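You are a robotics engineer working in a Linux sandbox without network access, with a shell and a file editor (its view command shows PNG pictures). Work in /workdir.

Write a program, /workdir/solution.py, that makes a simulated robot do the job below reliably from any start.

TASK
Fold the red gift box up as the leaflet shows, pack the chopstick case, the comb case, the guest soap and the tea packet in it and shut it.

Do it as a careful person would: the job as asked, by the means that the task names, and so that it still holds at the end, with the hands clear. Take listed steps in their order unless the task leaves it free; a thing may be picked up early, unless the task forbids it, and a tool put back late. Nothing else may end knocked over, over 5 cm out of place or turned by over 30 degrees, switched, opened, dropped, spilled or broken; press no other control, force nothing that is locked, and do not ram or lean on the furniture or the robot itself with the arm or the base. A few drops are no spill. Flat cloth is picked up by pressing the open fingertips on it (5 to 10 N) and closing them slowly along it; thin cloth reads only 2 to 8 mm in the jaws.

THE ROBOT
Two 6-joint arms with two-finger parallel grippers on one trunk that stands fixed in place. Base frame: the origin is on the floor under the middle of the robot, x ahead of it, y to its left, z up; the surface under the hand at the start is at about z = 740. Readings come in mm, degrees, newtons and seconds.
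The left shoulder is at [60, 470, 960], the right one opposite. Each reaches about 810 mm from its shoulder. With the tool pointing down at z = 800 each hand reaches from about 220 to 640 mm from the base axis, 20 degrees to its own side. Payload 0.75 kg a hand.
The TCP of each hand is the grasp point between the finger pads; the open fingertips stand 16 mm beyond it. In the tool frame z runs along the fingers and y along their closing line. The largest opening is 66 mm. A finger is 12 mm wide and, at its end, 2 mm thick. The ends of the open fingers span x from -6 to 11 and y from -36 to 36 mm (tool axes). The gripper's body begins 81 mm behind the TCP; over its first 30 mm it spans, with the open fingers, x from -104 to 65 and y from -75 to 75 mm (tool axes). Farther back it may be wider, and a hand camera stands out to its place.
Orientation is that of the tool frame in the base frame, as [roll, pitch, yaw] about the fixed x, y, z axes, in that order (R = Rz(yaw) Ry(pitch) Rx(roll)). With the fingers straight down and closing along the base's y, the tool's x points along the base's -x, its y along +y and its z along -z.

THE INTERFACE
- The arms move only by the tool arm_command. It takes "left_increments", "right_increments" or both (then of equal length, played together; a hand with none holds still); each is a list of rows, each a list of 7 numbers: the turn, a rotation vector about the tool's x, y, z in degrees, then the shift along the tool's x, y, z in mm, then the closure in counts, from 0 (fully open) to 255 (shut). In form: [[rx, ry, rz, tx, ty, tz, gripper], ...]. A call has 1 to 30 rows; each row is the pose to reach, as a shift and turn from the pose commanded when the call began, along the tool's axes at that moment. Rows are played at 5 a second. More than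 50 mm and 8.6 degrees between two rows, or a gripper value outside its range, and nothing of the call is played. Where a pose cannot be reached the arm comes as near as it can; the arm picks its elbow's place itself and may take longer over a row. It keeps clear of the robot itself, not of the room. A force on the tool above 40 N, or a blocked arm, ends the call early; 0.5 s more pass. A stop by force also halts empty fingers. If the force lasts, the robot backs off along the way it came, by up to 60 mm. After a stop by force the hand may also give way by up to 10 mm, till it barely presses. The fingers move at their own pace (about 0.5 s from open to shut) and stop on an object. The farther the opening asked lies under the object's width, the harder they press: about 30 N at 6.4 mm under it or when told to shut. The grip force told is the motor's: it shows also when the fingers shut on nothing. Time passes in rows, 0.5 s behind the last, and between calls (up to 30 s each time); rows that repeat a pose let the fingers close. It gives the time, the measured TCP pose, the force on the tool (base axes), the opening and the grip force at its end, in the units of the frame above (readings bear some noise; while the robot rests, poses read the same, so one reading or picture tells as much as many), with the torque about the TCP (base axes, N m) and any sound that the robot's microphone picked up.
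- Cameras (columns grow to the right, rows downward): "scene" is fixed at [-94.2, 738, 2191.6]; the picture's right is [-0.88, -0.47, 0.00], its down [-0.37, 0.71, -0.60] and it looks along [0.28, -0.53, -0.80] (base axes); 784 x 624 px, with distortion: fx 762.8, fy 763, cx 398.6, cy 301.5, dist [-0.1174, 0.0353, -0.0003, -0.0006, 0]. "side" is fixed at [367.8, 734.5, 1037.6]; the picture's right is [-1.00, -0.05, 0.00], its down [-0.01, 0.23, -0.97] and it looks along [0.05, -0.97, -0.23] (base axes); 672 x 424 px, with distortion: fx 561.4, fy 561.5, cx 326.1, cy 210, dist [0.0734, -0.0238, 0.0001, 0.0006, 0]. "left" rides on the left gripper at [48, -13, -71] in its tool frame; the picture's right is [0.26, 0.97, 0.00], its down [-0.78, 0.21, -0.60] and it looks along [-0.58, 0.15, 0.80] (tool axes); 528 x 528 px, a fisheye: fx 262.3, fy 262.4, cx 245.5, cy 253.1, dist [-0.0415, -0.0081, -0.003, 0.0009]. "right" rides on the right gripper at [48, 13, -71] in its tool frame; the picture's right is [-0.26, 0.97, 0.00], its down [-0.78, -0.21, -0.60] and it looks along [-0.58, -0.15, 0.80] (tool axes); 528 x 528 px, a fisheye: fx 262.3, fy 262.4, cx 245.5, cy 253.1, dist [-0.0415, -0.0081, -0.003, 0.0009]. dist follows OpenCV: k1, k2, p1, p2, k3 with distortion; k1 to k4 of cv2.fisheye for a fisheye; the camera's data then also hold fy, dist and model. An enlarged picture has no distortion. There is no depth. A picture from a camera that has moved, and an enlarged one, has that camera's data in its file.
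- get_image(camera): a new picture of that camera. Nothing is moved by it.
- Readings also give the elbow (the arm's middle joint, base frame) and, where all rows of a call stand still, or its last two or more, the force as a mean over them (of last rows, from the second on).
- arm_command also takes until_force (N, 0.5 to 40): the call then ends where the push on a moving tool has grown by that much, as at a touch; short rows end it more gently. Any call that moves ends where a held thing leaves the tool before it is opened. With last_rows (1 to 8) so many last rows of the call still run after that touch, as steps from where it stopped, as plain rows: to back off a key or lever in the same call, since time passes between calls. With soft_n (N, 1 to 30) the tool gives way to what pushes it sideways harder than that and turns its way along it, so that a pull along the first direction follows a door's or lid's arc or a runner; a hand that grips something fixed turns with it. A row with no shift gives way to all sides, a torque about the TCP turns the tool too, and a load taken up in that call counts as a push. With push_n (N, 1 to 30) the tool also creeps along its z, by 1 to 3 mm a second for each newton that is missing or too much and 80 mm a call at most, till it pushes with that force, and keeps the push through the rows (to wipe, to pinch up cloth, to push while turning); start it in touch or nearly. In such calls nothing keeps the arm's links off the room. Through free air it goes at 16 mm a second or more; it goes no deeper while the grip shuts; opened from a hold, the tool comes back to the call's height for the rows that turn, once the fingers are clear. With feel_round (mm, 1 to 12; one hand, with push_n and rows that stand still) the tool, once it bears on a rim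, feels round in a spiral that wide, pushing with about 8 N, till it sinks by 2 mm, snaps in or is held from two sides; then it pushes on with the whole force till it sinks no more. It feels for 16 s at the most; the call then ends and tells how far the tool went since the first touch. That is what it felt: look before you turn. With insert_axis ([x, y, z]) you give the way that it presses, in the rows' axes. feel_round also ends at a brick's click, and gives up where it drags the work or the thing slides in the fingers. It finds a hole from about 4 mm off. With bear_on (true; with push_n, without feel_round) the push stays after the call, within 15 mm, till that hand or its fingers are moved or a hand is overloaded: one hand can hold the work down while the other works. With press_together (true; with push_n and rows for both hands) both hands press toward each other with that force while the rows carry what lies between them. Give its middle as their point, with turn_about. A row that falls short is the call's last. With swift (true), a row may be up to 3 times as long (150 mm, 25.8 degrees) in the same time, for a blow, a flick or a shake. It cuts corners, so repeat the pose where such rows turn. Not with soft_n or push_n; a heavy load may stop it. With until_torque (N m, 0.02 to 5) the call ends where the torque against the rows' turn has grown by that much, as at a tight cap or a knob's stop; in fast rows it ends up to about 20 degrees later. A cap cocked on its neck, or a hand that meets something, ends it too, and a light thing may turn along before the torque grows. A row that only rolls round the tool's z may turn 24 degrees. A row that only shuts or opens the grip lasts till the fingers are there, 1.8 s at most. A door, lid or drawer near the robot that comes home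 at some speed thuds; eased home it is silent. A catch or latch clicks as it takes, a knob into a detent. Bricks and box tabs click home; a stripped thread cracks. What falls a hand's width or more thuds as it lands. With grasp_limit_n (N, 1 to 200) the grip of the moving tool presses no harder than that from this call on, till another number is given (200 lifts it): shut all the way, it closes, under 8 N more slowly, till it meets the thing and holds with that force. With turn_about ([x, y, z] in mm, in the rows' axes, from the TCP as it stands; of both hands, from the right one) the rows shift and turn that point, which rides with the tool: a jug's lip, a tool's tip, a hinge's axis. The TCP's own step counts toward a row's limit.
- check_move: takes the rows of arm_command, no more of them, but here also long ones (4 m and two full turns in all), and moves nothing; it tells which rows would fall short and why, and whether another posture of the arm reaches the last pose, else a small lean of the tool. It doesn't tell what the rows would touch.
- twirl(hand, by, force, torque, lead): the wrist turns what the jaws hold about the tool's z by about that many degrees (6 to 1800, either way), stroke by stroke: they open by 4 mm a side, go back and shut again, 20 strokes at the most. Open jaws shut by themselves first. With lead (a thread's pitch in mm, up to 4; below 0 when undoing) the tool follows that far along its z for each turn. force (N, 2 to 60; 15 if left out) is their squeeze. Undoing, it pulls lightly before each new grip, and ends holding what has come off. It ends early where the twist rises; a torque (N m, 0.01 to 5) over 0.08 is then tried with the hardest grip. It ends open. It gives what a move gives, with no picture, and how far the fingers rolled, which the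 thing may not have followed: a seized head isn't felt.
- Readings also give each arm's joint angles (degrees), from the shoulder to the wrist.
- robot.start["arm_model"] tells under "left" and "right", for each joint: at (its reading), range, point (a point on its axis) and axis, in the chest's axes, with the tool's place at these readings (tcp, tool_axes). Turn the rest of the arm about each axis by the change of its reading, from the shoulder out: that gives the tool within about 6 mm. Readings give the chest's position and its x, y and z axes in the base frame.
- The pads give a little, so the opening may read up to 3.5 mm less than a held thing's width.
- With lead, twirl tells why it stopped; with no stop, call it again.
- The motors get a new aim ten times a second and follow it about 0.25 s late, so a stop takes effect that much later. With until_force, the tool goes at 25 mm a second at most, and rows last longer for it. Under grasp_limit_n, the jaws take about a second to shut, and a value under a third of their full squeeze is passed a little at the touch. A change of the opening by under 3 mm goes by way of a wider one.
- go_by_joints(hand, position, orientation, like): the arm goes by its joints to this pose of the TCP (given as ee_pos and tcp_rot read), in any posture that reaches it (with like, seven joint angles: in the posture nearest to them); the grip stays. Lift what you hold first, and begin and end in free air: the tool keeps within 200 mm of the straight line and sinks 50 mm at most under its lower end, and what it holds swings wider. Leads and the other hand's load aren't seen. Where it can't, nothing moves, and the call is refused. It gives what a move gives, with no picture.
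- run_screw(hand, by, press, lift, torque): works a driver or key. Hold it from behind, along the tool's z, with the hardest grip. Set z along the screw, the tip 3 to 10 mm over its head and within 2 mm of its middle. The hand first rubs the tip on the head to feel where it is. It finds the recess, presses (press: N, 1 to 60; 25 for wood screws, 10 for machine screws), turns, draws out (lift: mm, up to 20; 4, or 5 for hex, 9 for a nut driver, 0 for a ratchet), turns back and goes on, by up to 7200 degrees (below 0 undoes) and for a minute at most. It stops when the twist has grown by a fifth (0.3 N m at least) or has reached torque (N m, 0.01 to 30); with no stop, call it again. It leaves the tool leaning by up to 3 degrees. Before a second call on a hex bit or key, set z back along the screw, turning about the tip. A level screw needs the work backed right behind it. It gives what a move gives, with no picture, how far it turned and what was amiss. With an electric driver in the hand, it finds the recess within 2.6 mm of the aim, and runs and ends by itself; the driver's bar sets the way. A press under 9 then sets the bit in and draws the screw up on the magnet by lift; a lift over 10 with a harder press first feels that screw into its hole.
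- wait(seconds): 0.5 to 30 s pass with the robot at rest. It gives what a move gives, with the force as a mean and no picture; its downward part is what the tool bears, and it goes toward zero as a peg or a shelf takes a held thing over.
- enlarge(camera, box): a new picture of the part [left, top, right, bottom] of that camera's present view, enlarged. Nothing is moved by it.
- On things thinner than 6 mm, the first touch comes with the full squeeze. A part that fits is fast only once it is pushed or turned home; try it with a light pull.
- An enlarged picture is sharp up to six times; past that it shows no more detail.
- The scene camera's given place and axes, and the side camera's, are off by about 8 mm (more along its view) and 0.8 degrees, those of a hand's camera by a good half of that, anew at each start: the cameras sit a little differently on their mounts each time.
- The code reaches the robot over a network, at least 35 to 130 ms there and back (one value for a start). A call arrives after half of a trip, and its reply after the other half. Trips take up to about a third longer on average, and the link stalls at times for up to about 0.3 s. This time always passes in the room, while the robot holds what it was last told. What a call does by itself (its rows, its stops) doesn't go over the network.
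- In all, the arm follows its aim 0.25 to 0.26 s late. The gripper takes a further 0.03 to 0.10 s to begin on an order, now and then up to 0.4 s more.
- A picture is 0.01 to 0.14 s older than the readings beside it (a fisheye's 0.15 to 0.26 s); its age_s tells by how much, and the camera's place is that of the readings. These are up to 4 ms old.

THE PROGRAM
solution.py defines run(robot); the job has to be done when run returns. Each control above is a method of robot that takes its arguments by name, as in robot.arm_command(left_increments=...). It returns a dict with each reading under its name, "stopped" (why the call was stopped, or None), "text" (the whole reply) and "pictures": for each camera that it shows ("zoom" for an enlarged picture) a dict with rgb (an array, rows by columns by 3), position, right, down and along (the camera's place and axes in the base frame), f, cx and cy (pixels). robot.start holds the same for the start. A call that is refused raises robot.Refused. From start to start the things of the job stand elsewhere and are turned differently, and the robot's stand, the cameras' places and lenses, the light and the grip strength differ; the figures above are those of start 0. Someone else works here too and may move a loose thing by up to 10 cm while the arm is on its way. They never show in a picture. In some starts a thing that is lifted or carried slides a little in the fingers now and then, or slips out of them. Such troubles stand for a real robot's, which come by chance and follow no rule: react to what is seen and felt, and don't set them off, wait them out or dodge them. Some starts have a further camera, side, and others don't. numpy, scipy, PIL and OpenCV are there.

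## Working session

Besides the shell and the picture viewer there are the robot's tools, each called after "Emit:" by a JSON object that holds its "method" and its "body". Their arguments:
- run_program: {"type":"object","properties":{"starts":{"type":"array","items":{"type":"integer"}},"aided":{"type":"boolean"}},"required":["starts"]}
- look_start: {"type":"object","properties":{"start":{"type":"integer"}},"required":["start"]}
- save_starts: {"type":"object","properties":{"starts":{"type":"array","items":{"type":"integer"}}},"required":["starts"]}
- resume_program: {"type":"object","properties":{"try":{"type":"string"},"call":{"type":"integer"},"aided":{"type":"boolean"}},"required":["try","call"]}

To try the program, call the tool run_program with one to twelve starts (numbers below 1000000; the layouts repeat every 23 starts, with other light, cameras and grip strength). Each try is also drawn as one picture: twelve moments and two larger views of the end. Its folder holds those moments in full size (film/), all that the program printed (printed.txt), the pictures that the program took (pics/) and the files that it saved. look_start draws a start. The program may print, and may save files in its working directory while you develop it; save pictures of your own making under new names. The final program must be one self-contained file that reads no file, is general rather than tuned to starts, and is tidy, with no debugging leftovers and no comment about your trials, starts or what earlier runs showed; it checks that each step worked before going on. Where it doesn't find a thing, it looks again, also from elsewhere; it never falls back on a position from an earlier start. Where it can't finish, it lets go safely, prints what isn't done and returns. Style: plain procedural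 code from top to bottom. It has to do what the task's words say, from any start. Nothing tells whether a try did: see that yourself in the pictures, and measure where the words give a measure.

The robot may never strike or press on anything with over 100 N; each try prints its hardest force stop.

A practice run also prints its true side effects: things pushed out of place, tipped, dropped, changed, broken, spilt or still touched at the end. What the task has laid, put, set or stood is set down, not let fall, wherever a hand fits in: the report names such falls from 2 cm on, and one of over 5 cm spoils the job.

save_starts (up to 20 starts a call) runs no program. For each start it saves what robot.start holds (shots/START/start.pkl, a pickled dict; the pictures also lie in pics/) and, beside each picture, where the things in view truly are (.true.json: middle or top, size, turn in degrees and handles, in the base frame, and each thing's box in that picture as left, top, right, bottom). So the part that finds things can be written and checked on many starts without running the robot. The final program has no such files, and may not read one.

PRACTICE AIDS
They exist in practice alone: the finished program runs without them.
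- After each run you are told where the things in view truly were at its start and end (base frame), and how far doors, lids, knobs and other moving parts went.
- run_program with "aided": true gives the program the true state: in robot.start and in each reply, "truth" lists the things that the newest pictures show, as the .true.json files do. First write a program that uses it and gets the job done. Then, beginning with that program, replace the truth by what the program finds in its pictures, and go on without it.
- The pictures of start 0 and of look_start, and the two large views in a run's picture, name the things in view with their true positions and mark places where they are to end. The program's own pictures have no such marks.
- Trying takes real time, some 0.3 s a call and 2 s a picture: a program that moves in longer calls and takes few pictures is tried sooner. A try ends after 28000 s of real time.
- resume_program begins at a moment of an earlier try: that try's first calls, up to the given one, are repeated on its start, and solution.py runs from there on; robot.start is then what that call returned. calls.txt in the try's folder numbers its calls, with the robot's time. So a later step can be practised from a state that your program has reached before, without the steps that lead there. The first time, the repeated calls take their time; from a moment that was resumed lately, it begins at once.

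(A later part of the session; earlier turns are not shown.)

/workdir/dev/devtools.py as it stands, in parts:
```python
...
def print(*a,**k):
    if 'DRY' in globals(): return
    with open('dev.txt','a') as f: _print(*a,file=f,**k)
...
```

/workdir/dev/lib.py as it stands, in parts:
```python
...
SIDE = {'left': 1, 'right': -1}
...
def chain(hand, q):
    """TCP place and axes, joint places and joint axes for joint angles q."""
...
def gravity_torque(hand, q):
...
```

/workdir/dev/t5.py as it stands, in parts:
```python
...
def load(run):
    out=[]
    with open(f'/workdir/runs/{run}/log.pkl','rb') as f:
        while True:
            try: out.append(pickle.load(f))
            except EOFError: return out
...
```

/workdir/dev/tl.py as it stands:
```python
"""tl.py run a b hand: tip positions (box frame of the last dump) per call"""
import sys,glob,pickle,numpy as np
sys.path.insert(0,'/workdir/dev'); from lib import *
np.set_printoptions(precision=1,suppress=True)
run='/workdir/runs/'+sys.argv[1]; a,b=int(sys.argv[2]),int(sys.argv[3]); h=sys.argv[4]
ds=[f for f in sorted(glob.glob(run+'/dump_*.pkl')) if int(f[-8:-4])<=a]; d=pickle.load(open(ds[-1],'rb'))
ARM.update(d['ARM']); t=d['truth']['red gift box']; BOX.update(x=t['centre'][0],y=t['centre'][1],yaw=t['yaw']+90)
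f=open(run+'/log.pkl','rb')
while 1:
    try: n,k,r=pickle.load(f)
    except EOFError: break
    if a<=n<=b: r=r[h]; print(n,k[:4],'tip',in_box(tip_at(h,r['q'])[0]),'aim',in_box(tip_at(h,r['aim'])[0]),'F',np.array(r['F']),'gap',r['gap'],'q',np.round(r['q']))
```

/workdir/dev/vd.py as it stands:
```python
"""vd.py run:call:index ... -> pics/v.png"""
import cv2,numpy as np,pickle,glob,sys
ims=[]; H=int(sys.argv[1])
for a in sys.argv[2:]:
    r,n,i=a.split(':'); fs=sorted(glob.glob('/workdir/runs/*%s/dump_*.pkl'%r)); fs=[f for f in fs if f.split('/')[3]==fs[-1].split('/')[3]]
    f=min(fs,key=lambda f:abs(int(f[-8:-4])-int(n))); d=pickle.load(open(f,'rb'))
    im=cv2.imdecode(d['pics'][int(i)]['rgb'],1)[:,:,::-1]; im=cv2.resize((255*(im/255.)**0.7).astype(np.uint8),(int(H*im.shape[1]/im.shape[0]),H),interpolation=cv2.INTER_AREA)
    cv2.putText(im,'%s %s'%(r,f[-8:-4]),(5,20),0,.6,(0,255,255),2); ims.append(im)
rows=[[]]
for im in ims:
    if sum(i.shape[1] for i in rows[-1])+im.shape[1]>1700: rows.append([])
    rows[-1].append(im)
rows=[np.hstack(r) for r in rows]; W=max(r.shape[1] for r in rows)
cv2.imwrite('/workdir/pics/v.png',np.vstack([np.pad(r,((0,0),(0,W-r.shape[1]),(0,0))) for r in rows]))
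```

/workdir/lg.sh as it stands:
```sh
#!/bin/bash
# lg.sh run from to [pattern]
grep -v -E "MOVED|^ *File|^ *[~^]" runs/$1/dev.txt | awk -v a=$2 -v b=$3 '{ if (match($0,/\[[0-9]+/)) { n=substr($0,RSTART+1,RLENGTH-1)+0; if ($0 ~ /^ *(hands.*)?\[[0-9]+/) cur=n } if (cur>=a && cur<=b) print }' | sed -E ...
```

View /workdir/pics/v.png

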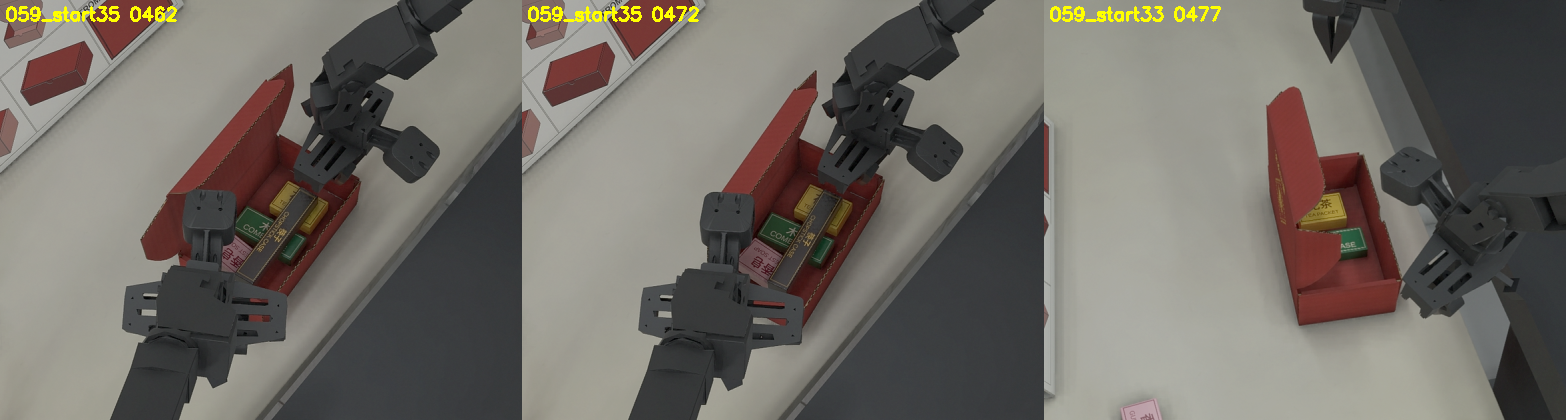

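```bash
cd /workdir; python3 - <<'E'
import sys,pickle,glob,numpy as np
sys.path.insert(0,'/workdir/dev'); from lib import *
np.set_printoptions(precision=2,suppress=True,linewidth=200)
A=[];B=[];G=[]
for run in sorted(glob.glob('/workdir/runs/059*'))[:12]:
  for h in SIDE:
    f=open(run+'/log.pkl','rb')
    while True:
        try: n,k,D=pickle.load(f)
        except EOFError: break
        if n<5: continue
        e=D[h]; p,R,pts,ax=chain(h,e['q']); tau=np.cross(ax,p-pts)@np.array(e['F'])/1000+ax@np.array(e['T'])
        A.append(-tau); B.append(e['sent']-e['q']+np.array([0, 0.16, 0.11, 0.3, 0.3, 0])*gravity_torque(h,e['q']))
A,B=np.array(A),np.array(B)
for j in range(6):
    print('joint',j,end=': ')
    ed=[-12,-5,-3,-2,-1.4,-1,-.6,-.3,0,.3,.6,1,1.4,2,3,5,12]
    for a,b in zip(ed,ed[1:]):
        m=(B[:,j]>a)&(B[:,j]<=b)
        if m.sum(): print('%.2f>%.2f(%d)'%(np.median(B[m,j]),np.median(A[m,j]),m.sum()),end=' ')
    print()
E
```

```text
joint 0: -10.85>-0.89(2) -3.79>-4.24(2) -1.79>-1.66(13) -1.08>-1.16(21) -0.74>-0.48(88) -0.38>-0.06(209) -0.10>-0.02(2249) 0.10>0.09(2388) 0.37>0.29(499) 0.74>0.74(99) 1.18>1.35(45) 1.71>2.00(20) 2.17>2.33(7) 3.80>4.75(2) 
joint 1: -3.23>-0.02(1) -2.15>1.13(6) -1.53>0.86(8) -1.11>-1.01(53) -0.73>-1.04(805) -0.48>-0.34(694) -0.18>-0.11(381) 0.14>-0.07(146) 0.48>0.61(284) 0.83>0.17(953) 1.13>0.44(573) 1.63>5.22(261) 2.34>9.28(1473) 3.93>5.38(6) 
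joint 2: -6.63>0.82(3) -2.12>-3.89(4) -1.64>-3.71(15) -1.09>-2.88(68) -0.74>-2.31(430) -0.43>-1.76(736) -0.14>-0.12(767) 0.15>1.09(1192) 0.44>2.17(999) 0.82>3.87(1169) 1.05>4.03(257) 1.65>2.06(2) 2.27>2.49(1) 3.71>-0.05(1) 
joint 3: -2.16>0.02(3) -1.63>0.08(11) -1.15>0.02(18) -0.72>-0.00(106) -0.40>-0.04(380) -0.10>-0.02(1711) 0.11>0.03(2243) 0.41>0.34(751) 0.75>0.70(323) 1.09>0.85(68) 1.55>0.84(28) 2.30>0.08(2) 
joint 4: -8.87>1.16(1) -4.29>0.49(1) -1.07>-1.66(10) -0.68>-1.36(219) -0.42>-0.69(799) -0.14>0.02(1917) 0.14>0.12(1800) 0.41>0.10(741) 0.67>0.18(150) 1.11>-3.14(5) 6.05>3.67(1) 
joint 5: -2.04>-0.16(5) -1.66>-0.23(42) -1.11>-0.09(61) -0.71>-0.06(312) -0.41>-0.03(1045) -0.13>-0.01(1485) 0.13>-0.00(1658) 0.41>0.01(805) 0.73>0.03(191) 1.14>-0.04(23) 1.58>0.17(13) 2.58>0.49(3) 3.14>0.53(1) 
```

```bash
cd /workdir
grep -E "wing [0-9]+|ear [0-9]+" runs/052_start9/printed.txt runs/051_start9/printed.txt | cut -d: -f2- | cut -c1-120 | sed -E 's/ +/ /g' | head -40; python3 - <<'E'
import sys,pickle,glob,numpy as np
sys.path.insert(0,'/workdir/dev'); from lib import *
np.set_printoptions(precision=2,suppress=True,linewidth=200)
f=open('/workdir/runs/052_start9/log.pkl','rb')
while True:
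    try: n,k,D=pickle.load(f)
    except EOFError: break
    if 377<=n<=386 or 396<=n<=405:
        h='left' if n<390 else 'right'; e=D[h]; p=chain(h,e['q'])[0]; r=np.hypot(p[0]-60,p[1]-470*SIDE[h])
        lag=(e['sent']-e['q'])[0]; print(n,h,'waist lag %.2f heading %.1f  Ft %.1f N  az %.0f'%(lag,e['heading'][0],(lag-0.15*e['heading'][0])/0.87/r*1000,e['q'][0]))
E
```

```text
CHECKPOINT leftwing 376
 [379] left wing 15 [ 62.2 133. 111.5] F [ 9.8 -3.8 -7.5] Lwing=6.4 lid=1.4? back=85.0? [342.0, -39.0, 741.0] 4.0 0 ga
 [380] left wing 40 [ 48.4 128.2 112.8] F [ 9. -3.7 -5.8] Lwing=17.8 lid=1.4? back=85.0? [342.0, -39.0, 741.0] 4.0 0 g
 [381] left wing 80 [ 34.8 107.4 113.6] F [ 8.3 -3.3 -6.4] Lwing=60.3 lid=1.4? back=85.0? [341.0, -39.0, 741.0] 4.0 0 g
 [382] left wing 110 [ 30.4 85.5 112.9] F [-3. 4.8 3.6] Lwing=111.0 lid=1.4? back=85.0? [341.0, -39.0, 741.0] 4.0 0
 [383] left wing 135 [ 33.5 70.5 110.4] F [-4.2 6.3 3.1] Lwing=132.2 lid=0.2 back=85.0? [341.0, -39.0, 741.0] 4.0 0 
 [384] left wing 155 [ 44.2 59.2 110.3] F [-4.7 6.9 2.9] Lwing=149.7 lid=-3.1 back=85.0? [341.0, -39.0, 741.0] 4.0 0
CHECKPOINT rightwing 388
 [398] right wing 15 [ 66. -131.7 110.7] F [ 9.2 0.9 -4.6] Rwing=3.7 lid=-1.4? back=85.3? [343.0, -41.0, 741.0] 4.0
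 [399] right wing 40 [ 51.4 -128.4 113.2] F [ 9.9 0.8 -6. ] Rwing=15.4 lid=-1.4? back=85.3? [343.0, -41.0, 741.0] 4.
 [400] right wing 80 [ 36.5 -106.8 115.2] F [ 8. 0.6 -5.7] Rwing=70.8 lid=-1.4? back=85.3? [342.0, -41.0, 741.0] 4.
 [401] right wing 110 [ 31.8 -85. 115.7] F [ 7.9 2.4 -5.6] Rwing=115.5 lid=2.3 back=85.3? [342.0, -41.0, 741.0] 4.0 0
 [402] right wing 135 [ 37.4 -68.1 114.9] F [-5.2 -4.3 2.6] Rwing=138.4 lid=-0.4 back=85.3? [342.0, -41.0, 741.0] 4.0 
 [403] right wing 155 [ 48.3 -58.1 113.7] F [-4.2 -4. 3.3] Rwing=154.6 lid=-3.1 back=85.3? [342.0, -41.0, 741.0] 4.0 
377 left waist lag 0.15 heading 1.0  Ft 0.0 N  az -21
378 left waist lag -0.38 heading -1.0  Ft -0.5 N  az -26
379 left waist lag -0.42 heading -1.0  Ft -0.6 N  az -27
380 left waist lag -0.90 heading -1.0  Ft -1.8 N  az -30
381 left waist lag -1.06 heading -1.0  Ft -2.1 N  az -37
382 left waist lag -0.64 heading -1.0  Ft -1.1 N  az -42
383 left waist lag -0.26 heading -1.0  Ft -0.2 N  az -45
384 left waist lag -0.07 heading -1.0  Ft 0.2 N  az -46
385 left waist lag -0.02 heading -1.0  Ft 0.3 N  az -46
386 left waist lag 0.15 heading 1.0  Ft -0.0 N  az -37
396 right waist lag -0.04 heading -1.0  Ft 0.3 N  az 13
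397 right waist lag 0.02 heading 1.0  Ft -0.3 N  az 18
398 right waist lag 0.06 heading 1.0  Ft -0.2 N  az 18
399 right waist lag 0.56 heading 1.0  Ft 1.1 N  az 19
400 right waist lag 0.66 heading 1.0  Ft 1.3 N  az 24
401 right waist lag 0.14 heading 1.0  Ft -0.0 N  az 29
402 right waist lag -0.03 heading 1.0  Ft -0.4 N  az 32
403 right waist lag -0.11 heading 1.0  Ft -0.6 N  az 34
404 right waist lag -0.16 heading 1.0  Ft -0.7 N  az 34
405 right waist lag -0.26 heading -1.0  Ft -0.3 N  az 24
```

```bash
cd /workdir; wc -l src/*.py dev/*.py; cat src/a_kin.py src/b_arm.py
```

```text
   110 src/a_kin.py
   227 src/b_arm.py
   107 src/c_model.py
   124 src/d_cam.py
    46 src/e_calib.py
    45 src/g_hold.py
   240 src/h_fold.py
    90 src/i_pack.py
   130 src/j_lid.py
   156 src/m_main.py
     5 dev/b1.py
    12 dev/b2.py
     9 dev/b3.py
     9 dev/b4.py
    14 dev/b5.py
    13 dev/b6.py
     9 dev/b7.py
    18 dev/base0.py
    42 dev/best.py
    83 dev/box.py
    41 dev/cam.py
    12 dev/conf.py
   114 dev/devtools.py
    23 dev/e1.py
    36 dev/e2.py
    21 dev/e3.py
    62 dev/geo.py
    18 dev/items.py
    31 dev/kin.py
    11 dev/lg.py
  1224 dev/lib.py
    38 dev/m.py
    14 dev/mv.py
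     7 dev/pr.py
    19 dev/stiff.py
    13 dev/t1.py
    38 dev/t2.py
    26 dev/t3.py
    10 dev/t4.py
    21 dev/t5.py
     8 dev/t6.py
    11 dev/t7.py
    12 dev/tl.py
    14 dev/vd.py
    30 dev/x1.py
    30 dev/x1_grasp_pitch.py
    27 dev/x2.py
    34 dev/x3.py
    31 dev/x4.py
    31 dev/x4_fork.py
    22 dev/x5.py
    22 dev/x6.py
    65 dev/x7.py
    35 dev/x8.py
    27 dev/x9.py
    45 dev/y1.py
    17 dev/y2.py
  3729 total
import re

import numpy as np
import cv2
from scipy.ndimage import map_coordinates
from scipy.optimize import least_squares
from scipy.spatial.transform import Rotation

# ---------------------------------------------------------------- geometry

X, Y, Z = np.eye(3)
TABLE = 740.0
SIDE = {'left': 1, 'right': -1}
OTHER = {'left': 'right', 'right': 'left'}
TIP = np.array([3.1, 0.0, 16.0])
FLANGE = np.array([[0, 0, 1], [0, 1, 0], [-1, 0, 0.0]])
LINKS = np.array([[0, 0, 0], [59.55, 0, 300], [200, 0, 0], [100, 0, 0], [104.7, 0, 0], [95, 0, 0]])
LIMITS = np.array([[-175, 175], [-104, 70], [2, 178], [-175, 175], [-105, 126], [-175, 175.0]])


class Failed(Exception):
    """A step that could not be done."""


class Stopped(Failed):
    """A move that the robot ended early."""


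def vec(*values):
    return np.array(values, float)


def cosd(degrees):
    return np.cos(np.radians(degrees))


def sind(degrees):
    return np.sin(np.radians(degrees))


def unit(v):
    return v / (np.linalg.norm(v) + 1e-12)


def rot(axis, degrees):
    a = np.radians(degrees)
    x, y, z = axis
    k = np.array([[0, -z, y], [z, 0, -x], [-y, x, 0.0]])
    return np.eye(3) + np.sin(a) * k + (1 - np.cos(a)) * k @ k


def turn(rotvec):
    return rot(unit(np.asarray(rotvec, float)), np.linalg.norm(rotvec))


def turn_vector(R):
    return Rotation.from_matrix(R).as_rotvec(degrees=True)


def tool(azimuth, tilt, spin):
    """Fingers down, spun about the vertical, then the wrist leaned by tilt toward the azimuth."""
    a = np.radians(azimuth)
    return rot((-np.sin(a), np.cos(a), 0), tilt) @ rot(Z, spin) @ np.diag([-1.0, 1, -1])


def drop(R):
    """How far the lowest corner of the shut fingertips lies under their middle."""
    return 5 * abs(R[2, 0]) + 1.5 * abs(R[2, 1])


def chain(hand, q):
    """TCP place and axes, joint places and joint axes for joint angles q."""
    p, R, points, axes = vec(60, 470 * SIDE[hand], 960), np.eye(3), [], []
    for axis, angle, link in zip((Z, Y, Y, X, Y, X), q - vec(0, 0, 90, 0, 0, 0), LINKS):
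        points.append(p)
        axes.append(R @ axis)
        R = R @ rot(axis, angle)
        p = p + R @ link
    return p, R @ FLANGE, np.array(points), np.array(axes)


def solve_joints(hand, p, R, near):
    """Joint angles that put the TCP at p with axes R, or None when out of reach."""
    w = p - 199.7 * R[:, 2] - vec(60, 470 * SIDE[hand], 960)
    upper, d = np.hypot(59.55, 300), np.linalg.norm(w)
    if d > upper + 299:
        return None
    bend = np.degrees(np.arctan2(300, 59.55))
    waist = np.degrees(np.arctan2(w[1], w[0]))
    shoulder = bend - np.degrees(np.arctan2(w[2], np.hypot(w[0], w[1]))
                                 + np.arccos((upper ** 2 + d * d - 9e4) / (2 * upper * d)))
    elbow = 270 - bend - np.degrees(np.arccos((upper ** 2 + 9e4 - d * d) / (600 * upper)))
    M = (rot(Z, waist) @ rot(Y, shoulder + elbow - 90)).T @ R @ FLANGE.T
    a, b, c = np.degrees([np.arctan2(M[1, 0], -M[2, 0]), np.arccos(np.clip(M[0, 0], -1, 1)),
                          np.arctan2(M[0, 1], M[0, 2])])
    options = [vec(waist, shoulder, elbow, a, b, c),
               vec(waist, shoulder, elbow, a % 360 - 180, -b, c % 360 - 180)]
    return min(options, key=lambda q: np.abs(q - near)[3:5].sum())


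def gravity_torque(hand, q):
    p, R, points, axes = chain(hand, q)
    masses = ((1, points[1] + 0.69 * (points[2] - points[1]), 0.79),
              (2, points[2] + 0.52 * (points[3] - points[2]), 0.32),
              (3, (points[3] + points[4]) / 2, 0.41), (5, p + R @ vec(-12, 0, -108), 0.81))
    torque = np.zeros(6)
    for last, centre, mass in masses:
        arm = (centre - points[:last + 1]) / 1000
        torque[:last + 1] += 9.81 * mass * (axes[:last + 1, 1] * arm[:, 0] - axes[:last + 1, 0] * arm[:, 1])
    return torque


# ---------------------------------------------------------------- moving the arms

STATE = {}
ARM = {}
OPEN, SHUT = 0, 255
GIVE = vec(0.15, 0.16, 0.13, 0.6, 0.35, 1.0)


def counts(gap):
    """The gripper's closure for an opening in mm."""
    return int(round(255 * (1 - gap / 66)))


def begin(robot):
    STATE.update(robot=robot, reply=robot.start, clicks=0, carrying=False)
    for hand in SIDE:
        ARM[hand] = dict(offset=np.zeros(6), shift=np.zeros(3), mount=np.zeros(6), grip=OPEN,
                         band=vec(0.15, 0.82, 0.45, 0.27, 0.28, 0.3), sag=vec(0, 0.16, 0.11, 0.3, 0.3, 0),
                         heading=np.zeros(6), push=np.zeros(3), rests=[], adrift=False)
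        ARM[hand]['aim'] = ARM[hand]['sent'] = read_joints(hand)


def read_joints(hand):
    reply, s = STATE['reply'], -SIDE[hand]
    coarse = np.array(reply[hand + '_joint angles'], float)[[0, 1, 3, 4, 5, 6]] * vec(s, 1, 1, s, 1, s)
    R = Rotation.from_euler('xyz', reply[hand + '_tcp_rot'], degrees=True).as_matrix()
    fine = solve_joints(hand, np.array(reply[hand + '_ee_pos'], float), R, coarse)
    return coarse if fine is None else np.clip(fine, coarse - 0.06, coarse + 0.06)


def tip_at(hand, q):
    """True place and axes of the fingertips for the joint readings q."""
    p, R = chain(hand, q + ARM[hand]['offset'])[:2]
    return p + R @ TIP + ARM[hand]['shift'], R


def tip(hand):
    return tip_at(hand, read_joints(hand))


def aim(hand):
    return tip_at(hand, ARM[hand]['aim'])


def joints_for(hand, p, R, near=None):
    """Joint readings at which the fingertips truly have that pose; None if there are none."""
    arm = ARM[hand]
    near = vec(0, 0, 90, 0, 60, 0) if near is None else near + arm['offset']
    q = solve_joints(hand, p - R @ TIP - arm['shift'], R, near)
    if q is None:
        return None
    q = q - arm['offset']
    return q if np.all((q > LIMITS[:, 0] + 2) & (q < LIMITS[:, 1] - 1.5)) else None


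def jump(hand, p, R):
    """Go by the joints, which also makes the commanded pose known."""
    q = solve_joints(hand, p, R, vec(0, 0, 90, 0, 60, 0))
    angles = Rotation.from_matrix(R).as_euler('xyz', degrees=True)
    STATE['reply'] = STATE['robot'].go_by_joints(hand=hand, position=p.tolist(), orientation=angles.tolist(),
                                                 like=STATE['reply'][hand + '_joint angles'])
    ARM[hand].update(sent=q, aim=read_joints(hand), heading=np.zeros(6), adrift=False)


def regain(hand):
    """In free air, make the commanded pose known again if a stop has changed it."""
    if ARM[hand]['adrift']:
        jump(hand, *chain(hand, ARM[hand]['sent'])[:2])


def plan(hand, poses, speed, count=None):
    """Joint rows along straight pieces through the poses (place, axes), at speed mm/s."""
    q = ARM[hand]['aim']
    p, R = tip_at(hand, q)
    knots, times = [(p, R)], [0.0]
    for p1, R1 in poses:
        R1 = R if R1 is None else R1
        seconds = max(np.linalg.norm(p1 - p) / min(speed, 150),
                      np.linalg.norm(turn_vector(R1 @ R.T)) / min(30, 0.6 * speed))
        p, R = np.asarray(p1, float), R1
        knots.append((p, R))
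        times.append(times[-1] + seconds + 1e-6)
    rows = []
    for t in np.linspace(0, times[-1], (count or int(np.ceil(times[-1] * 5))) + 1)[1:]:
        k = min(np.searchsorted(times, t) - 1, len(times) - 2)
        (p0, R0), (p1, R1) = knots[k], knots[k + 1]
        s = (t - times[k]) / (times[k + 1] - times[k])
        q = joints_for(hand, p0 + s * (p1 - p0), turn(s * turn_vector(R1 @ R0.T)) @ R0, q)
        if q is None:
            raise Failed('the %s hand cannot reach %s' % (hand, np.round(p1)))
        rows.append(q)
    return rows


def split_long_rows(commands):
    result = {hand: [] for hand in commands}
    last = {hand: np.r_[ARM[hand]['sent'], rows[0][6]] for hand, rows in commands.items()}
    for row in zip(*commands.values()):
        pieces = 1
        for hand, q in zip(commands, row):
            (p0, R0), (p1, R1) = chain(hand, last[hand][:6])[:2], chain(hand, q[:6])[:2]
            size = max(np.linalg.norm(p1 - p0) / 46, np.linalg.norm(turn_vector(R1 @ R0.T)) / 8)
            pieces = max(pieces, int(np.ceil(size)))
        for hand, q in zip(commands, row):
            result[hand].extend(np.linspace(last[hand], q, pieces + 1)[1:])
            last[hand] = q
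    return result


def closures(start, end, count):
    """Closures for count rows, in even steps that are large enough for the fingers to take directly."""
    steps = int(np.clip(abs(end - start) // 13, 1, count))
    return start + (end - start) * np.ceil(np.linspace(0, steps, count + 1)[1:] - 1e-6) / steps


def play(rows, grips=None, pushes=None, gradual=False, **options):
    """Play joint rows {hand: rows}, each joint led by its friction and held up against its sag."""
    count = max(len(r) for r in rows.values())
    commands = {}
    for hand, qs in rows.items():
        arm, commands[hand] = ARM[hand], []
        grip = (grips or {}).get(hand, arm['grip'])
        jaws, arm['grip'] = closures(arm['grip'] if gradual else grip, grip, count), grip
        forces = np.linspace(arm['push'], (pushes or {}).get(hand, arm['push']), count + 1)[1:]
        for q, arm['push'], jaw in zip(list(qs) + [qs[-1]] * (count - len(qs)), forces, jaws):
            p, R, points, axes = chain(hand, q)
            load = np.cross(axes, p + R @ TIP - points) @ arm['push'] / 1000
            arm['heading'] = np.clip(arm['heading'] + (q - arm['aim']) / 0.04, -1, 1)
            arm['aim'] = q
            lead = arm['heading'] * arm['band'] - arm['sag'] * gravity_torque(hand, q) + GIVE * load
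            commands[hand].append(np.r_[q + lead, jaw])
    send(commands, **options)


def send(commands, **options):
    """Send rows of joint angles and closures {hand: rows} as the robot's increments."""
    commands = split_long_rows(commands)
    for first in range(0, len(next(iter(commands.values()))), 30):
        increments = {}
        for hand, rows in commands.items():
            p0, R0 = chain(hand, ARM[hand]['sent'])[:2]
            increments[hand + '_increments'] = []
            for row in rows[first:first + 30]:
                p, R = chain(hand, row[:6])[:2]
                increments[hand + '_increments'].append(
                    [*turn_vector(R0.T @ R).tolist(), *(R0.T @ (p - p0)).tolist(), int(round(row[6]))])
                ARM[hand]['sent'] = row[:6]
        reply = STATE['reply'] = STATE['robot'].arm_command(**increments, **options)
        STATE['clicks'] += sum(line.count('click') for line in reply['text'].splitlines() if 'heard' in line)
        if reply['stopped']:
            go_on(commands, first, reply['stopped'])
            return


def go_on(commands, first, reason):
    """A stop resets both hands' commands. Card slipping from the jaws is no reason not to play the remaining rows."""
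    wanted = {hand: np.r_[ARM[hand]['sent'], ARM[hand]['grip']] for hand in SIDE}
    for hand in SIDE:
        q = read_joints(hand)
        ARM[hand].update(sent=q - ARM[hand]['sag'] * gravity_torque(hand, q), adrift=True)
    row = re.search(r'row (\d+)', reason)
    if 'left the tool' not in reason or not row or STATE['carrying']:
        for hand in SIDE:
            ARM[hand].update(aim=read_joints(hand), heading=np.zeros(6), push=np.zeros(3))
        raise Stopped(reason)
    rest_of = {hand: rows[min(first + int(row[1]), len(rows) - 1):] for hand, rows in commands.items()}
    count = len(next(iter(rest_of.values())))
    send({hand: rest_of.get(hand, [wanted[hand]] * count) for hand in SIDE})


def move(hand, poses, speed=120, grip=None, push=None, gradual=False):
    play({hand: plan(hand, poses, speed)}, None if grip is None else {hand: grip},
         None if push is None else {hand: push}, gradual)


def swing(hand, poses, grip=None):
    """Go through the poses with all joints turning evenly, which suits large turns of the wrist in free air."""
    rows = [ARM[hand]['aim']]
    for p, R in poses:
        q = joints_for(hand, p, R)
        if q is None:
            raise Failed('the %s hand cannot reach %s' % (hand, np.round(p)))
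        count = max(np.abs(q - rows[-1]).max() / 7.5, np.linalg.norm(p - tip_at(hand, rows[-1])[0]) / 30)
        rows.extend(np.linspace(rows[-1], q, int(count) + 2)[1:])
    play({hand: rows[1:]}, None if grip is None else {hand: grip})


def move_both(paths, speed=120, grips=None):
    play({hand: plan(hand, poses, speed) for hand, poses in paths.items()}, grips)


def move_together(paths, speed):
    """Both hands set out and arrive at the same time."""
    count = max(len(plan(hand, poses, speed)) for hand, poses in paths.items())
    play({hand: plan(hand, poses, speed, count) for hand, poses in paths.items()})


def set_grip(hand, grip, **options):
    play({hand: [ARM[hand]['aim']] * 2}, {hand: grip}, **options)


def push(hand, force):
    """Lean on what the hand touches with this force, without going anywhere."""
    play({hand: [ARM[hand]['aim']] * 3}, None, {hand: force})


def withdraw(hand, distance, speed=120, grip=None):
    """Draw the hand back along its fingers."""
    p, R = aim(hand)
    move(hand, [(p - distance * R[:, 2], R)], speed, grip, np.zeros(3))


def note_rest(hand):
    """Learn the joints' friction and sag from where the arm has come to rest in free air."""
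    arm, q = ARM[hand], read_joints(hand)
    arm['rests'].append((arm['sent'] - q, arm['heading'].copy(), gravity_torque(hand, q)))
    lag, heading, torque = (np.array(v) for v in zip(*arm['rests']))
    for j in (0, 1, 2, 4):
        A = np.vstack([np.stack([heading[:, j], -torque[:, j]], 1), [[0.7, 0], [0, 2.0]]])
        b = np.r_[lag[:, j], 0.7 * arm['band'][j], 2.0 * arm['sag'][j]]
        arm['band'][j], arm['sag'][j] = np.linalg.lstsq(A, b, rcond=None)[0]


def rest(seconds=0.5):
    STATE['reply'] = STATE['robot'].wait(seconds=seconds)
```

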